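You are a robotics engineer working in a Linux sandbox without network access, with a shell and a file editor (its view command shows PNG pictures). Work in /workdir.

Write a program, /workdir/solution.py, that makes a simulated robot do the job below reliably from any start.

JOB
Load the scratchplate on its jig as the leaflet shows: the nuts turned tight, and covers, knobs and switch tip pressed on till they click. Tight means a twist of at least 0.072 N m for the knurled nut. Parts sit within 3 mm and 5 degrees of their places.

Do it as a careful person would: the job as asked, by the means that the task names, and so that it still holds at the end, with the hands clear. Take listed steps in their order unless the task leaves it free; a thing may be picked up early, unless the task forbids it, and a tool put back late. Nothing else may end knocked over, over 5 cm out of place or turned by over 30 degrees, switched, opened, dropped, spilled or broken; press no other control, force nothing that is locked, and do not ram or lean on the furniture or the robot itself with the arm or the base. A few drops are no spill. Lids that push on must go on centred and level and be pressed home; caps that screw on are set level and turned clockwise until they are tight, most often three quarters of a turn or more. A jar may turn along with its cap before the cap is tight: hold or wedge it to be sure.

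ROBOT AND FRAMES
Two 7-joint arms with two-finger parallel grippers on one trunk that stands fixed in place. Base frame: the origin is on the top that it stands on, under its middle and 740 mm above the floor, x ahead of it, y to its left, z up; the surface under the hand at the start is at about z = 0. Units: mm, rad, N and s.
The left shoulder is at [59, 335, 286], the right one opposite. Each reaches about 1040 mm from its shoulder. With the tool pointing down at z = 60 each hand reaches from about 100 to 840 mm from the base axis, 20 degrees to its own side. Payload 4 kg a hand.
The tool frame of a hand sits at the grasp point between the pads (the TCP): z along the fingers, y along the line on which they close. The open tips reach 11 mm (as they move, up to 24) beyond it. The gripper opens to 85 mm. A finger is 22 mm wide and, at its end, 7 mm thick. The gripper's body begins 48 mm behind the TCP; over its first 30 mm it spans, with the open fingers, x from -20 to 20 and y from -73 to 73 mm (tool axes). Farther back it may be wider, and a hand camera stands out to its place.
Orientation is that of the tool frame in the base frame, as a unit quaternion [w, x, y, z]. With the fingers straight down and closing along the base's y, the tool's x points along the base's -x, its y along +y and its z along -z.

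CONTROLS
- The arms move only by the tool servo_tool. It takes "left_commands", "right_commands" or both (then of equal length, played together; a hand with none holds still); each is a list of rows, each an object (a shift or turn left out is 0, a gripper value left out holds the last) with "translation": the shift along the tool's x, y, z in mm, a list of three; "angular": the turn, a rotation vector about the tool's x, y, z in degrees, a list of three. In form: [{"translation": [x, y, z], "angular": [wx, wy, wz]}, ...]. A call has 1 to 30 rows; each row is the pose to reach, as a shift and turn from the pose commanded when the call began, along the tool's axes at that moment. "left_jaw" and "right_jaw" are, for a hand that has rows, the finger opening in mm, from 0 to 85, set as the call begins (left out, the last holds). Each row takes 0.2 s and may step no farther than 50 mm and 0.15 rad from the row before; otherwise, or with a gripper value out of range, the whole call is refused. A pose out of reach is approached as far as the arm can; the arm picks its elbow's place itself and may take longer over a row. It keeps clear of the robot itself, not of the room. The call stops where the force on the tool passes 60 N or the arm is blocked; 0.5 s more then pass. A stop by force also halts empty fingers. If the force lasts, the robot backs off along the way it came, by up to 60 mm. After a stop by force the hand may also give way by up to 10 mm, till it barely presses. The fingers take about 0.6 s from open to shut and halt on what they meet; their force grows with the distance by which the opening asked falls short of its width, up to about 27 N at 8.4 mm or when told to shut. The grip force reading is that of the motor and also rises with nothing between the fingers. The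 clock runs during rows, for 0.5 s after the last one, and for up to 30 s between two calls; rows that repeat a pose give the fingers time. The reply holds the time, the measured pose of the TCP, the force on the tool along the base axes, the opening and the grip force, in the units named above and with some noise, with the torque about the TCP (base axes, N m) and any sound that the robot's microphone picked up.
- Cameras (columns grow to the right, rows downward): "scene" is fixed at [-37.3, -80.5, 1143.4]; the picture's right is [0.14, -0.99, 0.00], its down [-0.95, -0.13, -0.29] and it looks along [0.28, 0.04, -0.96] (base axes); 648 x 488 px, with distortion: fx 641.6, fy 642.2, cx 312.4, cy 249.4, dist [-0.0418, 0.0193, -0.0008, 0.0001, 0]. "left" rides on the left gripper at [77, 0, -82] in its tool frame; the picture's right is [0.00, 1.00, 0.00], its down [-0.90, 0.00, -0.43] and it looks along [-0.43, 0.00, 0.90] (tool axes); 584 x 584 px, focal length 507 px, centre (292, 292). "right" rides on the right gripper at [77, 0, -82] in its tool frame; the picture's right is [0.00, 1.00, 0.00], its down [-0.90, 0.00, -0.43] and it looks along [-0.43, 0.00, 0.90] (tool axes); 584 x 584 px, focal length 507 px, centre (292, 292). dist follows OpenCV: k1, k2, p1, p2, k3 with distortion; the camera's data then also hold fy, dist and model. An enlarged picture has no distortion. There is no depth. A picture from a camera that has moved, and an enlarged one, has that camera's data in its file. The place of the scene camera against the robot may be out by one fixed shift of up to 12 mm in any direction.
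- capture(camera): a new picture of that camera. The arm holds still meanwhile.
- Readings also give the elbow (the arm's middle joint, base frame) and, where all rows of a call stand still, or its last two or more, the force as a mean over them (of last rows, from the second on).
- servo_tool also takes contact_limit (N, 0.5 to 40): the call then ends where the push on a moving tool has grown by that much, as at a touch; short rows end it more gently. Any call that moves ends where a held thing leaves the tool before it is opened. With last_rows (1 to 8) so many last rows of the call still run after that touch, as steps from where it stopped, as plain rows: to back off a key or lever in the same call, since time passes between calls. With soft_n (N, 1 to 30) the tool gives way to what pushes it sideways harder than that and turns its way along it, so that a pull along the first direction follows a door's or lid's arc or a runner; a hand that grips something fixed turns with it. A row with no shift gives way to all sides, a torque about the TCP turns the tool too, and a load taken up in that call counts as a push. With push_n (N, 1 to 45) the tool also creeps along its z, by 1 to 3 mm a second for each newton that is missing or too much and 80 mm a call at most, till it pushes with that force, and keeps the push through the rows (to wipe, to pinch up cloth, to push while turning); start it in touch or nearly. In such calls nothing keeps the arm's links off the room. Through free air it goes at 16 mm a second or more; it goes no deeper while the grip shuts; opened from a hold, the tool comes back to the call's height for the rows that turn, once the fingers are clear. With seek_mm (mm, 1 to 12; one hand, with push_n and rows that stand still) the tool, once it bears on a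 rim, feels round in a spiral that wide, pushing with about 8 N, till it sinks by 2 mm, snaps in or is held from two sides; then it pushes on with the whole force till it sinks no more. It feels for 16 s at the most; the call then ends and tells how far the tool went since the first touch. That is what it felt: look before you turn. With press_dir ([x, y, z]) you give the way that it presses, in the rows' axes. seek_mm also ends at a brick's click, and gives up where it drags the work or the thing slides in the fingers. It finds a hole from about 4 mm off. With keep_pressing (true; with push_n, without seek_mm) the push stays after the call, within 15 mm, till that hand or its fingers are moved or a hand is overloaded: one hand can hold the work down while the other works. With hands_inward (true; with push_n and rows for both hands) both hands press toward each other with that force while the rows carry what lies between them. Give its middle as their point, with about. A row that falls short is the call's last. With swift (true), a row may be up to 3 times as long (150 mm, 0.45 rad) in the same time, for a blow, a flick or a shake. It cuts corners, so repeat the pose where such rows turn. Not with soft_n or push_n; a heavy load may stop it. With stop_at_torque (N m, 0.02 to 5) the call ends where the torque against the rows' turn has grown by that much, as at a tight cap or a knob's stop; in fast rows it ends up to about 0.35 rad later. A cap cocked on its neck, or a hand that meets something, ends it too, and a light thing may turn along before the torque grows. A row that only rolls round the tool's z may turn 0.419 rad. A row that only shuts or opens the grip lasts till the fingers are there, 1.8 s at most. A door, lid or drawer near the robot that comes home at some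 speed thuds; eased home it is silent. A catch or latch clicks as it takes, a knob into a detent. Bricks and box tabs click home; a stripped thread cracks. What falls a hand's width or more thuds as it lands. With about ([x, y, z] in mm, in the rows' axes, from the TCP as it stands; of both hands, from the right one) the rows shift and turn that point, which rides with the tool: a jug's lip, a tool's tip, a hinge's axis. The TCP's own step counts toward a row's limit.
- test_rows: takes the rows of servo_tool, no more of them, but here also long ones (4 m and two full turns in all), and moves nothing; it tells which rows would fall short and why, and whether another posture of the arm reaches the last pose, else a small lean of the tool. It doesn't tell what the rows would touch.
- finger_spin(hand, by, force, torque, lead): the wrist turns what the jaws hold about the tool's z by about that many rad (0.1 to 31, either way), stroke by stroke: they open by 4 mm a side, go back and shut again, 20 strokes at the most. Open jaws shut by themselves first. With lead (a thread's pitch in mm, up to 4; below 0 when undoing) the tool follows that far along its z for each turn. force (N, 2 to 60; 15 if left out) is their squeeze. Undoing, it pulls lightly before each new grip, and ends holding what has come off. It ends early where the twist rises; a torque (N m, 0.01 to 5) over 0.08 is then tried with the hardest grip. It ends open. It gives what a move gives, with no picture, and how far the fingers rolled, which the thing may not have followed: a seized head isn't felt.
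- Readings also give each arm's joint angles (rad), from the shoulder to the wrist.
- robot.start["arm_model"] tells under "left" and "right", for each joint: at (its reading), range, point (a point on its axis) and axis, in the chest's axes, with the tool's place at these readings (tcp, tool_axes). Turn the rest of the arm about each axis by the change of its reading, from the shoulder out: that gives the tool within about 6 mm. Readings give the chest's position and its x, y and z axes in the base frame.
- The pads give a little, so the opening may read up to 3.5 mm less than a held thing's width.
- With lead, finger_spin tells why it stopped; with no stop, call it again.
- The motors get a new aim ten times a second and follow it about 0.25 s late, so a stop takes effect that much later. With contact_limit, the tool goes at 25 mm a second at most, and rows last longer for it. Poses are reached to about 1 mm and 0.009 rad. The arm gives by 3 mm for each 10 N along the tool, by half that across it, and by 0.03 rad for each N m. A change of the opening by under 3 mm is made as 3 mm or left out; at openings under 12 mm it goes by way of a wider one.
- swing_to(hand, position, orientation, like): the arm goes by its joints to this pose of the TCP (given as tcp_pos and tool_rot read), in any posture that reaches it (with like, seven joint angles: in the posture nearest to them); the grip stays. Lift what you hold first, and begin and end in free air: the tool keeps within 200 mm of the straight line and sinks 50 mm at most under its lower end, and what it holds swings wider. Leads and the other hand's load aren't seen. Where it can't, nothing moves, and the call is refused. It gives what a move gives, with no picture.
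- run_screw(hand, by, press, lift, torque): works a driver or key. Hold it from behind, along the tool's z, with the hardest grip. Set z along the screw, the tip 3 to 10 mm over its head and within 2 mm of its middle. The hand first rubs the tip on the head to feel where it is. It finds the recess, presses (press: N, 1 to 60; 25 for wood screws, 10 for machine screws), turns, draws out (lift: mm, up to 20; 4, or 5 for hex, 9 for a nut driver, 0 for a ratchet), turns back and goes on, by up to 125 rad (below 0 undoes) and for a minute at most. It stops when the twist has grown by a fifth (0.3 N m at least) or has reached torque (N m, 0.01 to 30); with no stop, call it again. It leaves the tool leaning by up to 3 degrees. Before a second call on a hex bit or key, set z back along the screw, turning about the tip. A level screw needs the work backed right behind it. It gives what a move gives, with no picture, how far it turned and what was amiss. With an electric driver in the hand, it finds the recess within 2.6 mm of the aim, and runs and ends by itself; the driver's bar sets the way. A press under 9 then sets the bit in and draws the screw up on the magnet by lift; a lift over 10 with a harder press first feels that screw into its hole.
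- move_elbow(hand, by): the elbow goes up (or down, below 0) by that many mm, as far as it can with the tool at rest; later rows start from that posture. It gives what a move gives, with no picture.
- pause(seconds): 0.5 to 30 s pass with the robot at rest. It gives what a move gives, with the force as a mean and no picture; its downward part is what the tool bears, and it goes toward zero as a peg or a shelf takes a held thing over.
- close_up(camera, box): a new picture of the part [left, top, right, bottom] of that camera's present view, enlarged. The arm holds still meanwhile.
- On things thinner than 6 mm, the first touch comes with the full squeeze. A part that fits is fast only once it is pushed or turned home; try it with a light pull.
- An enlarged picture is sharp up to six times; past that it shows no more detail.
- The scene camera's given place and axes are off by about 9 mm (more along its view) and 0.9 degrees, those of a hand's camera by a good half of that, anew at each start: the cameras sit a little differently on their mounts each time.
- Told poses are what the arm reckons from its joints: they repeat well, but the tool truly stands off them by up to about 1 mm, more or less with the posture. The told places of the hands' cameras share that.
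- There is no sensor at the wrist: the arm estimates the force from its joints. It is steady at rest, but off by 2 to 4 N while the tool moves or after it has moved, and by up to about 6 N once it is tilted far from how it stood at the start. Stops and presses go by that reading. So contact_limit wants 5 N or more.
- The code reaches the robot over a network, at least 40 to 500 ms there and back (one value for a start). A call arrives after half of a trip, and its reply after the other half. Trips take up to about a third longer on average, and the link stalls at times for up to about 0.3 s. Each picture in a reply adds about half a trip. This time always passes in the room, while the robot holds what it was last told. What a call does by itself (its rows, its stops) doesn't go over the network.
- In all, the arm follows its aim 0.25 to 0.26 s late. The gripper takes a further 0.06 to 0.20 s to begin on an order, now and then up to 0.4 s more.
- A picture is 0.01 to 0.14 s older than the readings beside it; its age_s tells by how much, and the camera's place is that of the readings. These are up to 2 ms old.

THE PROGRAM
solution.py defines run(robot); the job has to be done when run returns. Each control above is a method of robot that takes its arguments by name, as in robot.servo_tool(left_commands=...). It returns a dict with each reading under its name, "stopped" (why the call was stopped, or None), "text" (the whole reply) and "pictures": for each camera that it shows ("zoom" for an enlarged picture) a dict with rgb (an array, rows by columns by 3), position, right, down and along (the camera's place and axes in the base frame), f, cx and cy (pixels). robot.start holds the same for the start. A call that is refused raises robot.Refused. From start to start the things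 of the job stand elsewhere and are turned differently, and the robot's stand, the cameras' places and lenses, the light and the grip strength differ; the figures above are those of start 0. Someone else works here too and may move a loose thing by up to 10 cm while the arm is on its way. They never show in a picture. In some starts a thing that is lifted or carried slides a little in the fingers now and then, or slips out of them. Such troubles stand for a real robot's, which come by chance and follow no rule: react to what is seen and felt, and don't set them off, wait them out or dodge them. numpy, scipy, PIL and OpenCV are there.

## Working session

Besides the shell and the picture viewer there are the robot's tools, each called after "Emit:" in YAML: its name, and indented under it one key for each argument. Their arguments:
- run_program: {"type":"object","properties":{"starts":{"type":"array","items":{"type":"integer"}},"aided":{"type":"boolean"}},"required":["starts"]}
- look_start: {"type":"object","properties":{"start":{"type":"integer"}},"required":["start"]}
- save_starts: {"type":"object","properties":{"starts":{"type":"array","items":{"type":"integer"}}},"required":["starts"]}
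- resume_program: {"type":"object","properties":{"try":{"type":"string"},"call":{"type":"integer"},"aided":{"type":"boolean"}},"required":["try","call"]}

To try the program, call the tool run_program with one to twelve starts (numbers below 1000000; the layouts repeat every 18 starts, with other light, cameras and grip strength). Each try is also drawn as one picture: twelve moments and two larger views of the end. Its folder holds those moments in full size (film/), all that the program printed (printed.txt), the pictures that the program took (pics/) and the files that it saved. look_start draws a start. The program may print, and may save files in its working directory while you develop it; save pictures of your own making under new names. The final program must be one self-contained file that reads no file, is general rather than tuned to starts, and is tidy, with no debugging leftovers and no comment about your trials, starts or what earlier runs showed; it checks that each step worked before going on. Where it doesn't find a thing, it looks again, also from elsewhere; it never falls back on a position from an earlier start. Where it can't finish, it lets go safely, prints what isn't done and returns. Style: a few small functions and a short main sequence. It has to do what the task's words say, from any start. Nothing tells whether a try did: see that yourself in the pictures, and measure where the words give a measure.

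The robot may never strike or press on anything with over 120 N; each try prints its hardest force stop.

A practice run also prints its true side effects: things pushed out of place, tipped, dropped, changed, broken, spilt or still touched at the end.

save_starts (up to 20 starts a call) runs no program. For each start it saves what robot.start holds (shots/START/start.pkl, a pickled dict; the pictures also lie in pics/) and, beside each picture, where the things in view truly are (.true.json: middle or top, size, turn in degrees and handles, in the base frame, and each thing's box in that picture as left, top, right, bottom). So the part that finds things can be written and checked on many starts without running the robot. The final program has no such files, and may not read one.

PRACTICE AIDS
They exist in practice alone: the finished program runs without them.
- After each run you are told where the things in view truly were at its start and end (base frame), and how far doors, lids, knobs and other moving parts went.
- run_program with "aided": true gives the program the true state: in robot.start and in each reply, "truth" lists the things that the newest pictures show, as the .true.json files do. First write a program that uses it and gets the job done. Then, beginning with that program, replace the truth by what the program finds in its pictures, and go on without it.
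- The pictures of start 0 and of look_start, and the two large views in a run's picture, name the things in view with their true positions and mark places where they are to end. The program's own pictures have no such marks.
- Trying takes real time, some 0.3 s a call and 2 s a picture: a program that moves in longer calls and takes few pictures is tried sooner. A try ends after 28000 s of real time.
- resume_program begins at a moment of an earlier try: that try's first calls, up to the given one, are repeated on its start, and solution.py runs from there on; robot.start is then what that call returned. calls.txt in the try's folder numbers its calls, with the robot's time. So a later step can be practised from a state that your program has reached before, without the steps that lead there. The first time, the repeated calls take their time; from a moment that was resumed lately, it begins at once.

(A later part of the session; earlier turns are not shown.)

```bash
cd /workdir && cat src/a_geom.py src/b_parts.py
```

```text
import itertools
from collections import namedtuple
from contextlib import suppress
from functools import cached_property, lru_cache
from operator import attrgetter, itemgetter

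import cv2
import numpy as np
from numpy.lib.stride_tricks import sliding_window_view
from scipy.ndimage import maximum_filter
from scipy.optimize import least_squares
from scipy.sparse import csr_matrix
from scipy.spatial import ConvexHull, cKDTree
from scipy.spatial.transform import Rotation

X, Y, Z = np.eye(3)
first, second, merit_of = itemgetter(0), itemgetter(1), attrgetter("merit")


# ---------------------------------------------------------------- poses (4 x 4, mm and degrees)

def shift(x=0.0, y=0.0, z=0.0):
    pose = np.eye(4)
    pose[:3, 3] = x, y, z
    return pose


def turn(axis, degrees):
    pose = np.eye(4)
    pose[:3, :3] = cv2.Rodrigues(np.radians(degrees) * np.asarray(axis, float))[0]
    return pose


def nudge(step):
    """The pose made of a shift (mm) and a rotation vector (degrees)."""
    return shift(*step[:3]) @ turn(step[3:], 1.0)


def step_of(pose):
    return np.r_[pose[:3, 3], Rotation.from_matrix(pose[:3, :3]).as_rotvec(degrees=True)]


def flat(x, y, z, yaw):
    return shift(x, y, z) @ turn(Z, yaw)


def raised(pose, height):
    return shift(0, 0, height) @ pose


def close(a, b, millimetres, degrees):
    gap = step_of(inv(a) @ b)
    return length(gap[:3]) < millimetres and length(gap[3:]) < degrees


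def inv(pose):
    return np.linalg.inv(pose)


def carry(pose, points):
    return np.asarray(points, float) @ pose[:3, :3].T + pose[:3, 3]


def yaw_of(pose):
    return np.degrees(np.arctan2(pose[1, 0], pose[0, 0]))


def wrap(degrees):
    return (degrees + 180.0) % 360.0 - 180.0


def unit(v):
    return v / np.maximum(np.linalg.norm(v, axis=-1, keepdims=True), 1e-9)


def length(v):
    return np.linalg.norm(v, axis=-1)


def angle(a, b):
    return np.degrees(np.arccos(np.clip(unit(a) @ unit(b), -1, 1)))


def tilt_of(pose):
    return angle(pose[:3, 2], Z)


def pivoted(pose, point, rotation):
    """A pose turned about a point."""
    return shift(*point) @ rotation @ shift(*-point) @ pose


# ---------------------------------------------------------------- shapes

def oval(width, depth, radius, at=(0.0, 0.0)):
    """Counter-clockwise outline of a rectangle with rounded corners."""
    corners = np.array([[1, 1], [-1, 1], [-1, -1], [1, -1]]) * [width / 2 - radius, depth / 2 - radius]
    arc = np.linspace(0, np.pi / 2, 7 if radius else 1)
    ring = np.concatenate([c + radius * np.c_[np.cos(arc + k * np.pi / 2), np.sin(arc + k * np.pi / 2)]
                           for k, c in enumerate(corners)])
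    return ring[length(ring - np.roll(ring, 1, 0)) > 1e-6] + at


def disc(diameter, at=(0.0, 0.0)):
    return oval(diameter, diameter, diameter / 2, at)


class Solid:
    """A body lofted through (outline, z) rings. tone: +1 if brighter than what lies round it, -1 if darker."""

    def __init__(self, rings, tone=0, hides=True):
        self.tone, self.hides = tone, hides
        self.rings = v = np.array([np.c_[outline, np.full(len(outline), z)] for outline, z in rings])
        ahead = np.roll(v, -1, 1)
        sides = unit(np.cross(ahead[:-1] - v[:-1], v[1:] - v[:-1]))
        lid = np.broadcast_to(Z * np.sign(rings[-1][1] - rings[0][1]), sides[:1].shape)
        faces = np.concatenate([-lid, sides, lid])
        self.corners = v.reshape(-1, 3)
        self.centre = self.corners.mean(0)
        self.radius = length(self.corners - self.centre).max()
        self.normals = np.r_[sides.reshape(-1, 3), [-Z, Z]]
        self.offsets = np.r_[(sides * v[:-1]).sum(2).ravel(), -rings[0][1], rings[-1][1]]
        rims = np.stack([v, ahead, faces[1:], faces[:-1]], 2)
        ribs = np.stack([v[:-1], v[1:], np.roll(sides, 1, 1), sides], 2)
        self.edges = np.r_[rims.reshape(-1, 4, 3), ribs.reshape(-1, 4, 3)]  # start, end, left face, right face

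    def blocks(self, points, eye):
        """Which points this (convex) body hides from the eye."""
        depth = points @ self.normals.T - self.offsets + 0.02
        slope = (eye - points) @ self.normals.T
        hit = -depth / np.where(abs(slope) < 1e-9, 1e-9, slope)
        enter = np.where(slope < 0, hit, 0).max(1)
        leave = np.where(slope >= 0, hit, 1).min(1)
        return leave > enter


def prism(outline, z0, z1, tone=0):
    return Solid([(outline, z0), (outline, z1)], tone)


def lathe(*profile):
    return Solid([(disc(diameter), z) for diameter, z in profile])


def mark(outline, z, tone=0, facing=1):
    """A spot, hole or outline on a face that looks up (facing 1) or down (-1)."""
    return Solid([(outline[::facing], z), (outline[::facing], z + 0.01 * facing)], tone, hides=False)


def cloud_of(solids, spacing=4.0):
    """Points spread over the sides and tops of solids."""
    points = []
    for solid in solids:
        rings = np.r_[solid.rings, np.broadcast_to(solid.rings[-1].mean(0), solid.rings[:1].shape)]
        for low, high in zip(rings, rings[1:]):
            for t in np.linspace(0, 1, int(length(high - low).max() / spacing) + 2):
                ring = low + t * (high - low)
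                points += [np.linspace(a, b, int(length(b - a) / spacing) + 1, endpoint=False)
                           for a, b in zip(ring, np.roll(ring, 1, 0))]
    points = np.concatenate(points)
    return points[np.unique((points * 1.3 / spacing).round(), axis=0, return_index=True)[1]]


def hidden(points, eye, bodies):
    """Which points (base frame) are hidden from the eye by any of the (solids, pose) bodies."""
    result = np.zeros(len(points), bool)
    middle = points.sum(0) / max(len(points), 1)
    spread, way = length(points - middle).max(initial=0), unit(eye - middle)
    for solids, pose in bodies:
        offsets = carry(pose, [solid.centre for solid in solids]) - middle
        for solid, aside in zip(solids, length(offsets - np.outer(offsets @ way, way))):
            if solid.hides and aside < spread + solid.radius:
                result |= solid.blocks(carry(inv(pose), points), carry(inv(pose), eye))
    return result


def outline_of(solids, eye, spacing):
    """Points on the edges that show from the eye: place, direction (body on its left) and tone."""
    found = []
    for solid in solids:
        start, end, left, right = solid.edges.transpose(1, 0, 2)
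        sight = unit(eye - (start + end) / 2)
        left_on, right_on = (left * sight).sum(1) > 0, (right * sight).sum(1) > 0
        crease = left_on & right_on & ((left * right).sum(1) < 0.6)
        shown = (left_on != right_on) | crease
        if not solid.hides:
            shown &= (abs(left[:, 2]) > 0.99) & left_on
        flip = (right_on & ~left_on)[:, None]
        start, end = np.where(flip, end, start)[shown], np.where(flip, start, end)[shown]
        tone = np.where(crease & solid.hides, 0, solid.tone)[shown]
        seen = length(np.cross(end - start, sight[shown]))
        if seen.sum() > spacing / 2:
            marks = np.linspace(0, seen.sum(), 2 * max(6, int(seen.sum() / spacing)) + 1)[1::2]
            k = np.searchsorted(np.cumsum(seen), marks)
            back = (np.cumsum(seen)[k] - marks) / seen[k]
            found.append(np.c_[end[k] - (end - start)[k] * back[:, None], unit(end - start)[k], tone[k]])
    found = np.concatenate(found)
    found = found[~hidden(found[:, :3], eye, [(solids, np.eye(4))])]
    return found[:, :3], found[:, 3:6], found[:, 6]


# ---------------------------------------------------------------- the things of the job

# The fingers come along `way`, close along `axis` and may reach `depth` past the centre.
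Pinch = namedtuple("Pinch", "centre axis width depth cost way", defaults=(0, -Z))
Grip = namedtuple("Grip", "pose width cost")  # the tool's pose in the part's frame
# A part's height when home; how far above that it may meet a rim, goes in freely, and may stand when it is in.
Seat = namedtuple("Seat", "z rim entered limit")
LEANS, FLAT_LEANS = (0, 10, -10, 20, -20, 31, -31, 42, -42), (66, -66, 86, -86, 106, -106)


def tip_reach(width):
    """How far the fingertips stand beyond the TCP at an opening."""
    return np.interp(width, [0, 14, 25, 38, 50, 68, 85], [24.2, 24.4, 24.1, 23.0, 21.3, 17.3, 11.2])


class Kind:
    """A sort of thing. period: its symmetry in degrees (0 if round); least: the merit that a sighting needs.

    pinches: where it is gripped to be fitted; spares: where else, to be set up again after a fall.
    """

    def __init__(self, name, solids, count=1, period=360, least=1.2, rests=(), pinches=(), spares=(), seat=None, body=None):
        self.name, self.solids, self.count, self.period, self.least = name, solids, count, period, least
        self.rests, self.seat, self.pinches = list(rests) or [np.eye(4)], seat, [*pinches, *spares]
        self.body = body or [solid for solid in solids if solid.hides]
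        self.corners, self.cloud = np.concatenate([solid.corners for solid in solids]), cloud_of(self.body)
        self.middle = (self.corners.min(0) + self.corners.max(0)) / 2
        self.size = length(np.ptp(self.corners, axis=0))
        self.lies = abs(self.rests[0][2, 2]) < 0.9
        ways = itertools.product(pinches, LEANS + FLAT_LEANS * int(self.lies))
        self.grips = [grip for grip in itertools.starmap(self.grip, ways) if grip]

    def grip(self, pinch, lean, down=None):
        """The pads' best place on a pinch for a lean of the tool, clear of a table that lies toward `down`.

        None if too little of them would bear.
        """
        frame = shift(*pinch.centre)
        frame[:3, :3] = np.c_[np.cross(pinch.axis, pinch.way), pinch.axis, pinch.way]
        frame = frame @ turn(Y, lean)
        aside, depth = (grid.ravel() for grid in np.meshgrid(np.arange(-9, 9.1, 0.25), np.arange(2, 12, 0.25)))
        tips = np.stack([carry(frame, np.c_[edge - aside, 0 * depth, depth]) for edge in (-11, 11)])
        free = ((tips - pinch.centre) @ pinch.way < pinch.depth + 0.01).all(0)
        if down is None and self.lies and abs(lean) > 28:
            down = np.cross(frame[:3, 1], pinch.way) * np.sign(lean)
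        if down is not None:
            free &= (tips @ down <= (self.corners @ down).max() - 1.1).all(0)
        cover = np.minimum(np.minimum(depth, 11 - abs(aside)), 7)
        k = np.argmax(free * (cover + 0.02 * (depth - abs(aside))))
        if free[k] and cover[k] > 2.1:
            pose = frame @ shift(-aside[k], 0, depth[k] - tip_reach(pinch.width))
            return Grip(pose, pinch.width, pinch.cost + 2 / cover[k])

    def spun(self, pose, degrees):
        """The pose turned about the vertical through its middle."""
        return pivoted(pose, carry(pose, self.middle), turn(Z, degrees))

    def squared(self, pose):
        """The pose with a round thing's y axis level."""
        return pose if self.period else pose @ turn(Z, np.degrees(np.arctan2(-pose[2, 1], -pose[2, 0])))

    def lowest(self, pose):
        return carry(pose, self.corners)[:, 2].min()

    def grounded(self, pose, spot):
        """The pose shifted so that its middle is over a spot and its lowest point at that spot's height."""
        return shift(*(spot - np.r_[carry(pose, self.middle)[:2], self.lowest(pose)])) @ pose

    @cached_property
    def topplings(self):
        """Directions that may point down, and for each the one that does when the thing has come to rest."""
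        downs = np.r_[ConvexHull(self.corners).equations[:, :3], unit(np.array(list(np.ndindex(17, 17, 17))) - 7.99)]
        downs = downs[np.unique((downs * 25).round(), axis=0, return_index=True)[1]]
        masses = [ConvexHull(solid.corners).volume for solid in self.body]
        heights = ((self.corners - np.average([solid.centre for solid in self.body], 0, masses)) @ downs.T).max(0)
        lower = np.where(downs @ downs.T > 0.99, heights, np.inf).argmin(1)
        for _ in range(6):
            lower = lower[lower]
        return downs, downs[lower]

    def toppled(self, pose):
        """The pose turned as the thing would topple from it on a level surface."""
        downs, landings = self.topplings
        down = pose[:3, :3] @ landings[np.argmin(downs @ pose[2, :3])]
        return pivoted(pose, carry(pose, self.middle), turn(unit(np.cross(down, -Z)), angle(down, -Z)))

    @cached_property
    def falls(self):
        """Poses about the origin in which the thing may lie after a fall, resting or leaning."""
        poses = []
        for tilt in range(0, 181, 30) if self.size < 100 else (0, 15):
            for yaw in range(0, self.period or 1, 45) if tilt % 180 else (0,):
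                pose = turn(Y, tilt) @ turn(Z, yaw)
                pose = self.toppled(pose) if self.size < 100 and close(self.toppled(pose), pose, 99, 17) else pose
                poses += self.turns(self.grounded(pose, np.zeros(3)))
        return np.array(poses)

    def turns(self, pose, step=None):
        """The pose turned about the vertical in every way that looks different."""
        span = self.period if abs(pose[2, 2]) > 0.99 else 360
        count = max(1, round(span / (step or np.clip(650 / self.size, 5, 20))))
        return [self.spun(pose, span * k / count) for k in range(count)]

    def alike(self, pose):
        """All the poses that look the same as this one."""
        return [pose @ turn(Z, yaw) for yaw in range(0, 360, self.period or 15)]

    def nearest(self, pose, other):
        """Of the poses that look the same as this one, the one turned most like another."""
        return min(self.alike(pose), key=lambda alike: length(step_of(inv(other) @ alike)[3:]))


def rounded(corners, cut):
    corners = np.array(corners, float)
    before = corners + unit(np.roll(corners, 1, 0) - corners) * cut
    after = corners + unit(np.roll(corners, -1, 0) - corners) * cut
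    return np.stack([(1 - t) ** 2 * before + 2 * t * (1 - t) * corners + t * t * after
                     for t in np.linspace(0, 1, 4)], 1).reshape(-1, 2)


# Places are in the jig's frame, which the scratchplate shares.
JIG_TOP, PLATE_TOP = 36.5, 48.1
PICKUP_PLACES = [(-98, 37), (-46, 37), (8, 37)]
POT_PLACES = [(18, -33), (62, -47), (107, -39)]
SWITCH_PLACE = (-36, -45)
POCKET = Seat(32, 4.5, 1.5, 2.1)
PLATE_WEB = np.array([-19, 37, 2.3])  # between two pickup slots
POLES = [(0, 10.4 * (k - 2.5)) for k in range(6)]
JIG_OUTLINE = np.array([(-117.9, 86), (-117.9, -13), (-65.9, -60.9), (39.8, -72.9), (125.8, -66.9), (125.8, -19.1),
                        (43.9, 2.9), (40, 85.9)])
POT_POCKET = np.array([(12.3, -5.1), (12.3, 5.1), (5.1, 12.3), (-5.1, 12.3), (-12.3, 5.1), (-12.3, -5.1),
                       (-8.3, -9.1), (-8.3, -17.8), (8.3, -17.8), (8.3, -9.1)])
POSTS = [prism(disc(7.2, at), JIG_TOP, JIG_TOP + 8.7, -1) for at in [(-72, 71), (32, 71), (-72, -13), (-10, -19), (38, -63)]]
PLATE_CORNERS = np.array([(-118.3, 93.3), (-142.3, 75.1), (-142.1, 4.6), (-126.4, -17), (-150.1, -51.1), (-128, -65.4),
                          (-86, -47.4), (-48.2, -71.3), (42, -79.3), (114.3, -73.2), (136.3, -49.1), (128.3, -14.7),
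                          (86.3, -2.6), (52.3, 15.3), (48.3, 77.1), (26.2, 95.3)])
PLATE_SCREWS = [(-133.1, 69), (-72, 87), (36, 77), (-133.1, 11), (-136.1, -51.1), (0, -67), (90, -13), (116, -63)]

JIG = Kind("jig",
           [mark(JIG_OUTLINE, JIG_TOP, 1), mark(oval(38.6, 14.7, 0, SWITCH_PLACE), JIG_TOP, -1), *POSTS,
            *[mark(oval(22.6, 84.6, 7.3, at), JIG_TOP, -1) for at in PICKUP_PLACES],
            *[mark(POT_POCKET + at, JIG_TOP, -1) for at in POT_PLACES]],
           body=[prism(JIG_OUTLINE[[0, 1, 2, 3, 6, 7]], 24, JIG_TOP), prism(JIG_OUTLINE[3:7], 24, JIG_TOP), *POSTS,
                 prism(oval(190, 110, 0, (-5, 6.5)), 0, 6)])
BOARD_BODY = [prism(oval(163, 43, 0, (22.5, 0)), 0, 7.5), *[prism(disc(4, (x, 0)), 8, 19) for x in (-40, 0, 40, 81)]]
BOARD = Kind("nut board", BOARD_BODY + [prism(disc(15.2, (x, 0)), 15.3, 20.5, 1) for x in (-40, 0, 40)], least=1.08, body=BOARD_BODY)
REST = Kind("plate rest", [prism(oval(130, 110, 0, (-15, 8)), -36, 0)])
PLATE = Kind("scratchplate",
             [mark(rounded(PLATE_CORNERS, 7.7), 2.3, 1), mark(oval(25.2, 4.4, 0, SWITCH_PLACE), 2.3, -1),
              *[mark(oval(19.55, 71.5, 9.77, at), 2.3, -1) for at in PICKUP_PLACES],
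              *[mark(disc(9.6, at), 2.3, -1) for at in POT_PLACES], *[mark(disc(2.5, at), 2.3, -1) for at in PLATE_SCREWS]],
             body=[prism(PLATE_CORNERS[piece], 0, 2.3) for piece in ([0, 1, 2, 3, 6, 7, 8, 13, 14, 15], [3, 4, 5, 6],
                                                                     [8, 9, 10, 11, 12], [8, 12, 13])],
             rests=[shift(0, 0, 36)], seat=Seat(45.8, 20, 11, 13.5),
             pinches=[Pinch(PLATE_WEB + (x, y, z), axis, 33.6, depth, abs(y + 9) / 20 - x / 5 + cost)
                      for x, y in ((0, -15), (0, -9), (0, 5), (0, 15), (-53, -9), (-53, 9)) for axis in (X, -X)
                      for z, depth, cost in ((-0.3, 5, 0), (0.6, 2.25, 9))])
PICKUP = Kind("pickup",
              [prism(oval(22, 84, 7), 0, 2, -1), prism(oval(12.2, 65, 6.1), 2, 16.3), prism(oval(13.2, 65.5, 6.6), 16.3, 18),
               *[mark(disc(5, at), 18.25, 1) for at in POLES], *[mark(disc(3.8, (0, y)), 2, 1) for y in (-38.4, 38.4)]],
              3, 180, 1.2, seat=POCKET,
              pinches=[Pinch(14 * Z, Y, 66, 7, 2), *[Pinch(14 * Z + y * Y, X, 14.4, 7, abs(y) / 6) for y in (0, -24, 24)]],
              spares=[Pinch(11 * Z, Y, 65, 7), Pinch(Z, X, 22, 7, 0, Z), *[Pinch(np.array([0, y, 9]), Z, 18.3, 5, 1, X) for y in (0, -24, 24)]])
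COVER = Kind("cover",
             [Solid([(oval(18, 70, 9), 0), (oval(18, 70, 9), 17.1), (oval(16.8, 68.8, 8.4), 17.7)]),
              *[mark(disc(4.8, at), 17.7, -1) for at in POLES], mark(oval(15.4, 67.4, 7.7), 0, -1, -1)],
             3, 180, 1.3, seat=Seat(34, 16.5, 4, 9),
             pinches=[Pinch(13 * Z, Y, 70, 7, 2), *[Pinch(13 * Z + y * Y, X, 18.3, 7, abs(y) / 4) for y in (0, -24, 24)]],
             spares=[Pinch(9 * Z, Y, 70, 9), Pinch(7 * Z, Y, 70, 9, 0, Z),
                     *[Pinch(np.array([0, y, 7]), X, 18.3, 7, 1, Z) for y in (0, -24, 24)],
                     *[Pinch(np.array([0, y, 8.85]), Z, 17.7, 8, 1, X) for y in (0, -24, 24)]])
POT = Kind("potentiometer",
           [prism(disc(24), 0, 11.6), prism(oval(16, 9.5, 0, (0, -12.75)), 0, 9),
            lathe((9.4, 12), (9.4, 21), (7, 22.5)), lathe((6.1, 22.5), (6.1, 32), (4.5, 33)),
            *[mark(oval(2.7, 4.7, 0, (x, -15)), 9.05, 1) for x in (-5.2, 0, 5.2)]],
           3, 360, 1.08, seat=POCKET,  # best held with its tab toward the camera
           pinches=[Pinch(19.5 * Z, -turn(Z, yaw)[:3, 0], 9.3, 4.2, np.interp(abs(yaw), [60, 105, 120], [0, 1.5, 9]))
                    for yaw in range(-180, 180, 15)])
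SWITCH = Kind("switch", [prism(oval(38, 14, 0), 0, 13.5), lathe((3.25, 13.5), (3.25, 29.2), (2, 30))],
              1, 180, 1.2, seat=POCKET, pinches=[Pinch(11 * Z, Y, 14, 4), Pinch(11 * Z, X, 38, 4, 1)],
              spares=[Pinch(7 * Z, axis, width, 7, 0, way) for axis, width in ((X, 38), (Y, 14)) for way in (Z, -Z)])
NUT = Kind("nut", [lathe((15.2, 0), (15.2, 5.1), (14.2, 5.6)), mark(disc(9.8), 5.6), mark(disc(9.8), 0, 0, -1)],
           3, 0, 1.25, [np.eye(4), shift(0, 0, 15.3)], seat=Seat(PLATE_TOP, 17, 5.8, 9),
           pinches=[Pinch(4.5 * Z, Y, 14.8, depth) for depth in (5, 3.1)],
           spares=[Pinch(4.5 * Z, Y, 14.8, 7), Pinch(1.1 * Z, Y, 14.8, 7, 0, Z), Pinch(2.8 * Z, Z, 5.6, 7, 1, X)])
NUT.falls = NUT.falls[NUT.falls[:, 2, 2] > -0.1]  # its two faces look alike
KNOB = Kind("knob", [lathe((26, 0), (26, 1.4), (21.2, 6.4)), lathe((21.2, 6.4), (20.1, 18.1), (18.2, 19.5)),
                     mark(disc(10.7), 19.6, -1), mark(disc(16.5), 0, -1, -1)],
            3, 0, 1.1, seat=Seat(50, 15, 3.5, 9), pinches=[Pinch(14 * Z, Y, 19.6, 6)], spares=[Pinch(0.7 * Z, Y, 26, 9, 0, Z)])
TIP = Kind("switch tip", [lathe((8.8, 0), (10.5, 3), (10.9, 12), (8.9, 15.1), (0.1, 16.1)), mark(disc(5), 0, -1, -1)],
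           1, 0, 1.28, [shift(0, 0, 5.2) @ turn(Y, 86) @ shift(0, 0, -8)], seat=Seat(52, 10, 2, 7.2),
           pinches=[Pinch(9.5 * Z, Y, 10.4, 11.5), Pinch(8 * Z, Z, 15.6, 4, 1, X)])
LARGE, SMALL = [PLATE, BOARD], [PICKUP, COVER, KNOB, POT, SWITCH, NUT, TIP]

LEAFLET = [Solid([(oval(430, 205, 0, (0, 99)), 0), (oval(430, 10, 0, (0, 152)), 270)])]  # from the middle of its foot
# The workplace in the jig's frame: the next job's leaflet, the walls, and the area where this job's parts lie.
NEXT_LEAFLET = shift(755, 184)
WALLS = [prism(oval(10, 900, 0, (-610, 0)), 0, 950), prism(oval(1700, 10, 0, (160, 432)), 0, 950)]
WORK_AREA = np.array([(-595, -380), (520, 410)])
# The robot's mast and the feet of its arms, in the base frame.
COLUMNS = [prism(disc(96), 0, 900)] + [prism(disc(98, (60, y)), 0, 230) for y in (330, -330)]
```

```bash
cd /workdir && cat src/d_arm.py
```

```text
# ---------------------------------------------------------------- the arms

DOWN = turn(X, 180)  # fingers down, camera toward +x
SCATTER = np.diag([0.4, 0.4, 0.4, 0.25, 0.25, 0.25]) ** 2  # of a reached pose about the commanded one
CAMERA_LEAN = 25.5
CAMERA = shift(77, 0, -82) @ turn(Y, -CAMERA_LEAN) @ turn(Z, 90)


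def hand_boxes(width, opened=None):
    """Boxes (low and high corner, tool frame) round the hand, with fingers anywhere between two openings."""
    inner, outer, tip = width / 2, (width if opened is None else opened) / 2, tip_reach(width)
    finger = [[(-11, inner, tip - 38), (11, outer + 7, tip)], [(-8, inner, tip - 38), (8, outer + 14, tip - 9)],
              [(-14, inner, -48), (14, outer + 22, tip - 26)], [(-20, 0, -78), (20, min(outer + 45, 73), tip - 52)]]
    mirrored = [[(lo[0], -hi[1], lo[2]), (hi[0], -lo[1], hi[2])] for lo, hi in finger]
    rest = [[(-40, -50, -140), (40, 50, -60)], [(30, -22, -115), (100, 22, -62)], [(-48, -48, -330), (48, 48, -140)],
            [(30, -48, -190), (85, 48, -135)]]
    return np.array(finger + mirrored + rest, float)


def lowest_of(pose, boxes):
    return (carry(pose, boxes.mean(1))[:, 2] - (boxes[:, 1] - boxes[:, 0]) / 2 @ abs(pose[2, :3])).min()


def clearance(pose, boxes, cloud):
    """The least distances of boxes riding with a pose from a cloud of points, and from the table."""
    low, high = boxes.transpose(1, 2, 0)[..., None]
    local = pose[:3, :3].T @ cloud.T - (pose[:3, 3] @ pose[:3, :3])[:, None]
    local = local.compress(((local > low.min(1) - 15) & (local < high.max(1) + 15)).all(0), 1)[:, None]
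    outside = np.maximum(low - local, local - high)
    outside = outside[:, outside.max(0) < 15]
    return (length(outside.clip(0).T) + outside.max(0).clip(None, 0)).min(initial=15.0), lowest_of(pose, boxes)


def viewpoint(target, side, lean, distance):
    """The tool pose whose camera looks at a target from a side (azimuth), leaning that far from straight down."""
    pose = turn(Z, side) @ turn(Y, lean - CAMERA_LEAN) @ DOWN
    return shift(*(np.asarray(target) - carry(pose @ CAMERA, distance * Z))) @ pose


def between(start, goals, step=45.0, spin=8.2):
    """Poses along straight lines from the start through the goals."""
    poses = []
    for last, goal in zip([start, *goals], goals):
        way = step_of(inv(last) @ goal)
        count = int(max(length(way[:3]) / step, length(way[3:]) / spin)) + 1
        poses += [last @ nudge(way * k / count) for k in range(1, count + 1)]
    return poses


class Linkage:
    """What an arm can reach, and how its joints will go."""

    def __init__(self, start, name):
        model, chest = start["arm_model"][name], np.array(start["chest position"])
        self.side, self.range, self.zero = 1 if name == "left" else -1, np.array(model["range"]), np.array(model["at"])
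        self.points, self.axes = model["point"] + chest, unit(np.array(model["axis"]))
        self.tool = shift(*(model["tcp"] + chest))
        self.tool[:3, :3] = Rotation.from_matrix(np.transpose(model["tool_axes"])).as_matrix()
        self.shoulder = np.r_[self.points[0, :2], chest[2]]

    def chain(self, angles):
        """The tool's pose, and a point on each joint's axis with that axis."""
        pose, points, axes = np.eye(4), [], []
        for point, axis, change in zip(self.points, self.axes, np.degrees(angles - self.zero)):
            points.append(carry(pose, point))
            axes.append(pose[:3, :3] @ axis)
            pose = pose @ shift(*point) @ turn(axis, change) @ shift(*-point)
        return pose @ self.tool, np.array(points), np.array(axes)

    def bones(self, angles):
        """Points along the middle of the arm, from the shoulder to the hand."""
        tool, points, _ = self.chain(angles)
        joints = [points[1], points[3], points[5], carry(tool, -40 * Z)]
        return np.concatenate([np.linspace(a, b, 12) for a, b in zip(joints, joints[1:])])

    def rehearse(self, angles, poses):
        """The joint angles that the servo will go through (it moves them least); None if it would meet a limit."""
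        path = []
        for goal in poses:
            for _ in range(12):
                tool, points, axes = self.chain(angles)
                miss = np.r_[(goal - tool)[:3, 3] / 1000, cv2.Rodrigues(goal[:3, :3] @ tool[:3, :3].T)[0].ravel()]
                if abs(miss).max() < 1e-3:
                    break
                change = np.linalg.pinv(np.c_[np.cross(axes, tool[:3, 3] - points) / 1000, axes].T) @ miss
                angles = angles + change * min(1, 0.15 / abs(change).max())
            if abs(miss).max() > 1e-3 or (abs(angles) > self.range[:, 1] - 0.02).any() or angles[3] < 0.15:
                return None
            path.append(angles)
        return path

    def upright(self, pose):
        """Joint angles for a pose with the elbow straight up; None if out of reach."""
        upper, fore = 420.8, 314.4
        line = pose[:3, 3] - 309.5 * pose[:3, 2] - self.shoulder
        bend = (line @ line - upper ** 2 - fore ** 2) / (2 * upper * fore)
        if abs(bend) > 0.96:
            return None
        line, elbow = unit(line), np.arccos(bend)
        up, ahead = unit(Z - line * line[2]), unit(line[:2])
        rise = np.arctan2(fore * np.sin(elbow), upper + fore * bend)
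        z, x = line * np.cos(rise) + up * np.sin(rise), line * np.sin(rise) - up * np.cos(rise)
        m = (np.c_[x, np.cross(z, x), z] @ turn(Y, np.degrees(elbow))[:3, :3]).T @ pose[:3, :3] * [-1, -1, 1]
        angles = [np.arctan2(ahead[1], ahead[0]), np.arctan2(z[:2] @ ahead, z[2]), 0, elbow,
                  np.arctan2(m[1, 2], m[0, 2]), np.arccos(np.clip(m[2, 2], -1, 1)), np.arctan2(m[2, 1], -m[2, 0])]
        return np.array(angles) * [-self.side, 1, 1, 1, self.side, 1, self.side]

    def strain(self, pose):
        """Near 0 for an easy pose, rising toward the joints' limits; infinite if the pose is out of reach."""
        angles = self.upright(pose)
        if angles is None:
            return np.inf
        room = np.r_[(self.range[:, 1] - abs(angles))[[0, 1, 3, 4, 5, 6]], angles[3] - 0.28, angles[1] + 0.1]
        if (room < [0.5, 0.1, 0.07, 0.3, 0.1, -1, 0, 0]).any():
            return np.inf
        return float(((1 - room / [1.2, 0.3, 0.3, 1.5, 0.3, 2.2, 0.5, 0.4]).clip(0) ** 2).sum())

    def heading(self, pose):
        x, y = pose[:2, 3] - self.shoulder[:2]
        return np.degrees(np.arctan2(y, x))

    def route(self, start, angles, goal, height, bow):
        """Poses that rise to a height, cross over without overwinding the wrist, and come down to the goal."""
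        ends, last = [], self.upright(goal)
        for pose, roll in ((start, angles[6]), (goal, 0 if last is None else last[6])):
            local, wrist = turn(Z, -self.heading(pose)) @ pose, -self.side * np.degrees(roll)
            lean = unit(np.cross(-Z, local[:3, 2])) * angle(-Z, local[:3, 2])
            ends.append(np.r_[pose[:2, 3], max(pose[2, 3], height), lean, wrist + wrap(yaw_of(turn(lean, -1) @ local) - wrist),
                              self.heading(pose), length(pose[:2, 3] - self.shoulder[:2])])
        change = ends[1] - ends[0]
        count = int(max(length(change[:3]) / 36, (abs(change[6] + change[7]) + length(change[3:6])) / 7)) + 1
        poses = []
        for t in np.linspace(0, 1, count + 1):
            now = ends[0] + t * change
            arc = self.shoulder[:2] + now[8] * turn(Z, now[7])[:2, 0]
            place = shift(*(arc if bow is None else now[:2] + bow * np.sin(np.pi * t) * X[:2]), now[2])
            poses.append(place @ turn(Z, self.heading(place)) @ turn(now[3:6], 1) @ turn(Z, now[6]) @ DOWN)
        return poses + [goal]


class Arm(Linkage):
    """One arm with its gripper and camera. aim is the commanded pose, pose the measured one."""

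    def __init__(self, robot, name):
        super().__init__(robot.start, name)
        self.robot, self.name, self.lens = robot, name, robot.start["pictures"][name]
        self.mount, self.aim, self.doubt = np.eye(4), np.eye(4), SCATTER
        self.part, self.hold, self.level = None, None, None  # the held part; its pose and the table's axes in the tool's frame
        self.calibrated, self.sounds = False, ""
        self.read(robot.start)

    def read(self, reply):
        """Take in a reply; True if the arm stands where it was sent."""
        w, x, y, z = reply[self.name + "_tool_rot"]
        self.pose = shift(*reply[self.name + "_tcp_pos"])
        self.pose[:3, :3] = Rotation.from_quat([x, y, z, w]).as_matrix()
        self.width, self.angles = reply[self.name + "_gripper_width"], np.array(reply[self.name + "_joint angles"])
        self.stopped = reply["stopped"]
        self.sounds += str(reply.get("heard", ""))
        if self.part:
            self.part.pose = self.pose @ self.hold
        if self.stopped or not close(self.aim, self.pose, 4, 2):
            self.aim, self.doubt = self.pose, SCATTER
            return False
        gain = self.doubt @ inv(self.doubt + SCATTER)
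        self.aim = self.aim @ nudge(gain @ step_of(inv(self.aim) @ self.pose))
        self.doubt = self.doubt - gain @ self.doubt + 0.02 * SCATTER
        return True

    def call(self, control, **arguments):
        try:
            return self.read(getattr(self.robot, control)(**arguments))
        except self.robot.Refused as refusal:
            self.aim, self.doubt, self.stopped = self.pose, SCATTER, str(refusal)
            return False

    def command(self, rows, **options):
        """One call of servo_tool through absolute poses. The commanded pose is tracked by a Kalman filter."""
        steps = [step_of(inv(self.aim) @ row).round(3) for row in rows]
        options[self.name + "_commands"] = [{"translation": s[:3].tolist(), "angular": s[3:].tolist()} for s in steps]
        way = inv(self.aim) @ rows[-1]
        spread = np.kron(np.eye(2), way[:3, :3].T)
        spread[:3, 3:] = way[:3, :3].T @ np.radians(np.cross(np.eye(3), way[:3, 3])).T
        self.aim, self.doubt = rows[-1], spread @ self.doubt @ spread.T
        return self.call("servo_tool", **options)

    def move(self, *goals, jaw=None, step=45.0, wait=0, **options):
        """Go through the poses in straight lines; True if nothing stopped the arm."""
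        if jaw is not None:
            options[self.name + "_jaw"] = float(np.clip(jaw, 0, 85))
        rows = between(self.aim, goals, step) + [goals[-1] if goals else self.aim] * wait
        while len(rows) > 30:
            if not self.command(rows[:30], **options):
                return False
            rows = between(self.aim, rows[30:31], step) + rows[31:]
        return self.command(rows, **options)

    def jaws(self, width):
        self.move(jaw=width, wait=4)

    def feel(self, goal):
        """Creep toward a pose until something is touched; True if the way was free."""
        return self.move(goal, step=1.5, contact_limit=6)

    def lift(self, height):
        """Rise out of a touch, in which the commanded pose may have sunk below the true one."""
        goal, self.doubt = raised(self.aim, height), 25 * SCATTER
        if not self.move(goal, step=15) and not self.stopped:
            self.move(goal, step=15)

    def press(self, force, *goals, wait=5, **options):
        """Bear straight down with a force."""
        self.move(*goals, wait=wait, push_n=force, press_dir=(-self.aim[2, :3]).round(4).tolist(), **options)

    def roll(self, degrees):
        """Turn quickly about the tool's own axis, clockwise as seen from the wrist."""
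        count = int(abs(degrees) / 23.5) + 1
        rows = [{"angular": [0, 0, degrees * k / count]} for k in range(1, count + 1)]
        self.aim = self.aim @ turn(Z, degrees)
        return self.call("servo_tool", **{self.name + "_commands": rows})

    def swing(self, goal):
        """Go to a high pose by the joints, ending with the elbow up."""
        x, y, z, w = Rotation.from_matrix(goal[:3, :3]).as_quat().tolist()
        self.aim, self.doubt = goal, SCATTER
        return self.call("swing_to", hand=self.name, position=goal[:3, 3].tolist(), orientation=[w, x, y, z],
                         like=self.upright(goal).tolist())

    def grasp(self, part):
        self.part, self.hold, self.level = part, inv(self.pose) @ part.pose, inv(self.pose) @ shift(*part.middle)

    def boxes(self, jaw):
        """Boxes round the hand and what it holds, while the fingers go to an opening."""
        if not self.part:
            return hand_boxes(min(self.width, jaw), max(self.width, jaw))
        corners = carry(self.hold, self.part.kind.corners)
        return np.r_[hand_boxes(self.width), [[corners.min(0), corners.max(0)]]]

    def fingers(self):
        return [prism(oval(*(high - low)[:2] + 1.5, 0, (high + low)[:2] / 2), low[2], high[2] + 0.5)
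                for low, high in hand_boxes(self.width)[:8]], self.pose

    def picture(self, points=None, margin=10.0):
        """A picture from the hand's camera, enlarged to the points if they are given."""
        if points is None:
            return self.robot.capture(camera=self.name)["pictures"][self.name]
        focal, size = self.lens["f"], len(self.lens["rgb"])
        local = carry(inv(self.pose @ CAMERA @ self.mount), points)
        pixels = local[:, :2] / local[:, 2:] * focal + size / 2
        half = np.clip(np.ptp(pixels, axis=0).max() / 2 + margin * focal / local[:, 2].mean(), size / 12 + 1, size / 2 - 1)
        u, v = ((pixels.min(0) + pixels.max(0)) / 2).clip(half, size - half)
        box = [int(u - half), int(v - half), int(u + half), int(v + half)]
        return self.robot.close_up(camera=self.name, box=box)["pictures"]["zoom"]

    def sharp_picture(self):
        """The whole view at twice the resolution, joined from four enlargements matched in brightness."""
        whole = self.picture()
        half = len(whole["rgb"]) // 2
        joined = np.zeros((4 * half, 4 * half, 3), np.float32)
        for u, v in itertools.product((0, half), repeat=2):
            tile = self.robot.close_up(camera=self.name, box=[u, v, u + half, v + half])["pictures"]["zoom"]["rgb"]
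            gain = np.mean(whole["rgb"][v:v + half, u:u + half], (0, 1)) / np.mean(tile, (0, 1))
            joined[2 * v:2 * (v + half), 2 * u:2 * (u + half)] = tile * gain
        return dict(whole, rgb=joined, f=2 * whole["f"], cx=2 * whole["cx"], cy=2 * whole["cy"])
```

```bash
cd /workdir && cat src/e_bench.py
```

```text
# ---------------------------------------------------------------- the bench: what stands where, and getting about

class Mishap(Exception):
    """A step went wrong; it may be tried again. weight: how much patience it uses up."""

    def __init__(self, text, weight=3):
        super().__init__(text)
        self.weight = weight


class Part:
    def __init__(self, kind, pose, merit=2.0):
        self.kind, self.pose, self.merit = kind, pose, merit
        self.placed, self.fastened = False, False

    @property
    def middle(self):
        return carry(self.pose, self.kind.middle)

    @property
    def corners(self):
        return carry(self.pose, self.kind.corners)

    @property
    def tumbled(self):
        return min(tilt_of(self.pose), abs(tilt_of(self.pose) - tilt_of(self.kind.rests[0]))) > 22


def spot_jig(robot, arms):
    """The jig's rough pose, from whichever camera shows it."""
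    for _ in range(3):
        for camera in ("scene", "left", "right"):
            view = View(robot.capture(camera=camera)["pictures"][camera], np.eye(4))
            for _, guess in itertools.islice(search([view], JIG, JIG.turns(shift(300, 190, 0)), 420, 0.15), 6):
                pose, share = fit_jig(view, guess)
                if share > 0.62:
                    return flat(*pose[:2, 3], 0, yaw_of(pose))
        for arm in arms:
            arm.move(shift(-20, 50 * arm.side, 20) @ arm.aim)
    raise Mishap("the jig is nowhere to be seen")


class Bench:
    """The two arms and everything known about the things round them. One arm works while the other is parked."""

    def __init__(self, robot):
        self.arms = [Arm(robot, "left"), Arm(robot, "right")]
        self.jig = Part(JIG, spot_jig(robot, self.arms))
        self.things, self.dismissed, self.unreached = [self.jig], [], []
        self.leaflets = [NEXT_LEAFLET, shift(-140, 176), shift(60, 176)]  # until it is found, wherever ours may stand
        self.furnish()

    def furnish(self):
        """Each arm's parking pose, and the fixed obstacles of each, the other arm among them."""
        self.parking, self.scenery = {}, {}
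        for arm, y in zip(self.arms, (min(self.jig.pose[1, 3] + 470, 690), -600)):
            place = shift(arm.shoulder[0] + np.sqrt(430 ** 2 - (y - arm.shoulder[1]) ** 2), y, 290)
            self.parking[arm] = place @ turn(Z, arm.heading(place)) @ DOWN
        ball = unit(np.array([p for p in itertools.product((-1, 0, 1), repeat=3) if any(p)]))
        fixed = np.concatenate([cloud_of(COLUMNS, 10), carry(self.jig.pose, cloud_of(WALLS, 22)),
                                *[carry(self.jig.pose @ pose, cloud_of(LEAFLET, 10)) for pose in self.leaflets]])
        for arm, other in itertools.permutations(self.arms):
            bones = other.bones(other.upright(self.parking[other]))
            self.scenery[arm] = cKDTree(np.r_[fixed, (bones[:, None] + 66 * ball).reshape(-1, 3)])

    def points(self, *skipped):
        return np.concatenate([carry(part.pose, part.kind.cloud) for part in self.things if part not in skipped])

    def cloud(self, arm, *skipped):
        """Points on all that the arm's hand must not touch."""
        return np.r_[self.scenery[arm].data, self.points(arm.part, *skipped)]

    def bodies(self, *skipped):
        """All on the bench that can hide something from a camera."""
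        return ([(part.kind.body, part.pose) for part in self.things if part not in skipped]
                + [(LEAFLET, self.jig.pose @ pose) for pose in self.leaflets] + [(COLUMNS, np.eye(4))])

    def of_kind(self, kind):
        return [part for part in self.things if part.kind is kind]

    # ---- moving

    def leeway(self, arm, angles):
        """How far the arm's links stay from the room and from the rest of the robot."""
        return self.scenery[arm].query(arm.bones(angles)[4:24])[0].min() - 66

    def fits(self, arm, poses):
        """Whether the arm can follow the poses, with its elbow raised and clear of the room."""
        path = arm.rehearse(arm.angles, between(arm.aim, poses))
        return path is not None and all(abs(angles[2]) < 1.35 and self.leeway(arm, angles) > 0 for angles in path)

    def missed(self, arm, pose):
        """Whether the arm has failed to reach about this pose."""
        return any(other is arm and close(pose, unreached, 25, 20) for other, unreached in self.unreached)

    def routes(self, arm, goal, jaw):
        """The ways to a pose on which the hand stays clear of everything, lowest first."""
        cloud, boxes = self.cloud(arm), arm.boxes(jaw)
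        for height, bow in itertools.product((0, 78, 95, 115, 145, 190, 250, 330), (0, None, 70, -70)):
            route = arm.route(arm.aim, arm.angles, goal, height, bow)
            gaps = (clearance(pose, boxes, cloud) for pose in between(route[0], route[1:-1], 12, 5))
            if all(gap > 8 and lowest > 40 for gap, lowest in gaps):
                yield route

    def park(self, arm):
        """Take an arm out of the way, and set its elbow upright."""
        goal = self.parking[arm]
        if not close(arm.pose, goal, 60, 20):
            routes = list(itertools.islice(self.routes(arm, goal, arm.width), 12)) or [[raised(arm.aim, 80)]]
            arm.move(*next((route for route in routes if self.fits(arm, route)), routes[0]))
        if arm.pose[2, 3] > 200 and not (close(arm.pose, goal, 60, 20) and abs(arm.angles[2]) < 0.3):
            arm.swing(goal)

    def travel(self, arm, goal, then=(), jaw=None):
        """Go to a pose, in a posture from which the poses after it can be reached too."""
        for other in self.arms:
            if other is not arm:
                self.park(other)
        for _ in range(2):
            routes = itertools.islice(self.routes(arm, goal, arm.width if jaw is None else jaw), 12)
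            route = next((route for route in routes if self.fits(arm, [*route, *then])), None)
            if route:
                break
            self.park(arm)
        if not (route and arm.move(*route, jaw=jaw)):
            if not arm.stopped:
                self.unreached.append((arm, then[0] if then else goal))
            raise Mishap(f"the {arm.name} arm didn't get there ({arm.stopped or 'out of reach'})", 3 if arm.stopped else 1)

    # ---- looking

    def look(self, arm, part, margin=None):
        """A view of a part from where the hand is: enlarged to it, if a margin is given."""
        picture = arm.picture() if margin is None else arm.picture(part.corners, margin)
        return View(picture, arm.mount, [arm.fingers(), *self.bodies(part)])

    def vantages(self, arm, target, distance):
        """(side, pose) for each side from which the arm's camera can look at a target."""
        cloud, boxes = self.cloud(arm), hand_boxes(85)
        for side in range(0, 360, 15):
            for lean in (CAMERA_LEAN, 12, 38, 48):
                pose = viewpoint(target, side, lean, distance)
                if (arm.strain(pose) < 1.5 and self.leeway(arm, arm.upright(pose)) > 10
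                        and min(clearance(raised(pose, -20), boxes, cloud)) >= 15):
                    yield side, pose
                    break

    def calibrate(self, arm):
        """Find how the arm's camera sits on its mount, and where the jig is, from views all round the jig."""
        def away(vantage):
            return wrap(vantage[0] - arm.heading(vantage[1]))

        slack = 0.7 if any(other.calibrated for other in self.arms) else 40
        targets = [carry(self.jig.pose, (x, y, JIG_TOP)) for x, y in [(-60, 40), (60, -30), (-50, -40), (40, 50)]]
        for distance in (330, 400, 280):
            views = []
            for k, target in enumerate(targets):
                for _, pose in sorted(self.vantages(arm, target, distance), key=lambda v: abs(away(v) + 120 - 80 * k))[:3]:
                    with suppress(Mishap):
                        self.travel(arm, pose, jaw=85)
                        views.append(View(arm.picture(), np.eye(4), [arm.fingers()]))
                        break
            mount, pose, count = calibrate(views, self.jig.pose, slack)
            if count >= 3:
                arm.mount, arm.calibrated, self.jig.pose = mount, True, pose
                return self.furnish()
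        raise Mishap(f"the {arm.name} camera doesn't make out the jig")

    def inspect(self, target, side, distance):
        """A sharp view of a spot, taken with the handier arm from about that side; None if there is none to be had."""
        options = [(abs(wrap(azimuth - side)) / 40 + angle(pose[:3, 2], -Z) / 20 + arm.strain(pose)
                    + length(pose[:2, 3] - arm.shoulder[:2]) / 250, arm, pose)
                   for arm in self.arms for azimuth, pose in self.vantages(arm, target, distance)]
        for _, arm, pose in sorted(options, key=first)[:3]:
            with suppress(Mishap):
                if not arm.calibrated:
                    self.calibrate(arm)
                self.travel(arm, pose, jaw=85)
                return View(arm.sharp_picture(), arm.mount, [arm.fingers()])

    def scan(self, view):
        """Bring the known things up to date with a view."""
        hand, middle = view.blockers, view.ground(view.centre, 0)
        for part in [part for part in self.things if part.kind in SMALL + LARGE and not part.placed]:
            view.blockers = hand + self.bodies(part)
            if view.shows(carry(part.pose, part.kind.cloud[::7]) + Z).mean() > 0.95 and not verify(view, part.kind, part.pose):
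                self.things.remove(part)
        for kind in LARGE:
            view.blockers = hand + self.bodies()
            found = not self.of_kind(kind) and detect(view, kind, kind.turns(shift(*middle) @ kind.rests[0]), 230)
            if found:
                self.note(Part(kind, *found))
        tried = np.full((1, 3), np.inf)
        for spot in busy_spots(view, 10):
            local = carry(inv(self.jig.pose), spot)[:2]
            if ((local > WORK_AREA[0]) & (local < WORK_AREA[1])).all() and length(tried - spot).min() > 10:
                tried = np.r_[tried, [spot]]
                while self.explain(view, spot, hand):
                    pass

    def explain(self, view, spot, hand):
        """Note the likeliest part at a spot that nothing known covers; True if there is one."""
        foot = view.ground(view.project(spot + 3 * np.array([X, -X, Y, -Y])), 0)
        view.blockers = hand + self.bodies(*self.of_kind(BOARD))
        if not view.shows(foot).all():
            return False
        view.blockers, parts = hand + self.bodies(), []
        for kind in SMALL:
            rests = kind.rests if self.of_kind(BOARD) else kind.rests[::-1]  # a nut on its peg looks like one on the table
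            finds = (detect(view, kind, kind.turns(shift(*spot[:2]) @ rest), kind.size / 2 + 4) for rest in rests)
            parts += [Part(kind, *found) for found in itertools.islice(filter(None, finds), 1)]
        detail = 0.8 * max((part.kind.size for part in parts), default=0)
        return any(map(self.note, sorted(parts, key=lambda part: (part.kind.size < detail, -part.merit))))

    def novel(self, part):
        """Whether a find is neither a known part nor one that has twice proved wrong."""
        wrong = [other for other in self.dismissed if other.kind is part.kind and length(other.middle - part.middle) < 2.5
                 and close(part.kind.nearest(part.pose, other.pose), other.pose, 99, 20)]
        return len(wrong) < 2 and all(length(other.middle - part.middle) > (9 if other.kind is part.kind or not other.placed else 3)
                                      for other in self.things if other.kind in SMALL)

    def note(self, part):
        """Keep a find, unless it is known already or there are enough better ones of its kind."""
        if not self.novel(part):
            return False
        self.things.append(part)
        for surplus in sorted(self.of_kind(part.kind), key=merit_of, reverse=True)[part.kind.count:]:
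            self.things.remove(surplus)
        return part in self.things

    def complete(self):
        return all(len(self.of_kind(kind)) == kind.count for kind in [PLATE, *SMALL])

    def survey(self):
        """Look along the bench for the leaflet and all the parts."""
        x, y = self.jig.pose[:2, 3]
        views = list(filter(None, (self.inspect((x + 40, y + dy, 0), 0, 480) for dy in (440, 220, 0, -220, -440))))
        self.leaflets = [NEXT_LEAFLET, spot_leaflet(views, self.jig.pose)]
        self.furnish()
        for view in views:
            self.scan(view)
        self.hunt()

    def hunt(self):
        """Look all over the bench, and from other sides, until all parts are accounted for."""
        x, y = self.jig.pose[:2, 3]
        looks = [((x + 230, y + dy, 0), 0, 400) for dy in (-370, 370)]
        looks += [((x + dx, y + dy, 0), side, 400) for side in (70, -70) for dy in range(-440, 441, 220) for dx in (-170, 60)]
        for look in looks:
            if self.complete():
                return
            view = self.inspect(*look)
            if view:
                self.scan(view)

    def floor(self, part):
        """The height of what a part stands on."""
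        lowest, cloud = part.kind.lowest(part.pose), self.points(part)
        cloud = cloud[cloud[:, 2] < (lowest + 2.5) * (lowest > 2.5)]
        return cloud[cKDTree(carry(part.pose, part.kind.cloud)[:, :2]).query(cloud[:, :2])[0] < 3, 2].max(initial=0)

    def likeliest(self, views, kind, spot, radius, count):
        """The best new find of a fallen part near a spot that lies on the table or on something known."""
        parts, known = [Part(kind, None, 0)], cKDTree(self.points())
        for found in find_fallen(views, kind, spot, radius, count):
            part = Part(kind, *found)
            gap = kind.lowest(part.pose) - self.floor(part)
            if self.novel(part) and gap > -3 and min(gap, known.query(part.corners)[0].min()) < 5:
                part.pose = raised(part.pose, -gap if gap < 2.5 and kind is not PLATE else 0)
                parts.append(part)
        return max(parts, key=merit_of)

    def rummage(self, views, kind, near):
        """Search views for a fallen part, tile by tile outward from a point; None if it isn't there."""
        cloud, side, finds = self.points(), max(56, kind.size / 2), []
        for tile in sorted(side * (np.array(list(np.ndindex(7, 7))) - 3), key=length):
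            heights = cloud[abs(cloud[:, :2] - near[:2] - tile).max(1) < side / 2, 2]
            for level in (0, 32, 46) if length(tile) < 180 else ():
                if level == 0 or (abs(heights - level - 7) < 5).any():
                    part = self.likeliest(views, kind, np.r_[near[:2] + tile, level], side / 2 + 1, 3)
                    if part.merit > kind.least - 0.25:
                        finds.append(self.likeliest(views, kind, np.r_[part.middle[:2], kind.lowest(part.pose) - 4], side / 3, 7))
                        if finds[-1].merit > kind.least + 0.07:
                            return finds[-1]
        return max((part for part in finds if part.merit > kind.least - 0.12), key=merit_of, default=None)

    def seek(self, kind, near):
        """Look for a missing part, which may lie anyhow: from three sides at a time, first near a point, then farther off."""
        x, y = self.jig.pose[:2, 3]
        targets = [np.array([x + dx, y + dy, 0]) for dx in (-150, 90) for dy in range(-440, 441, 220)]
        for target in [np.r_[near[:2], 0], *sorted(targets, key=lambda target: length(target - near))]:
            views = list(filter(None, (self.inspect(target, side, max(340, 1.4 * kind.size)) for side in (0, 110, -110))))
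            hands = [view.blockers for view in views]
            for view in views:
                view.blockers = view.blockers + self.bodies()
            part = views and self.rummage(views, kind, target)
            if part:
                self.things.append(part)
                return
            for view, hand in zip(views, hands):
                view.blockers = hand
                self.scan(view)
            if len(self.of_kind(kind)) == kind.count:
                return
        self.dismissed.clear()

    def lose(self, part, near):
        """Forget where a part was, and look for it."""
        self.things.remove(part)
        self.dismissed.append(part)
        self.seek(part.kind, near)
```

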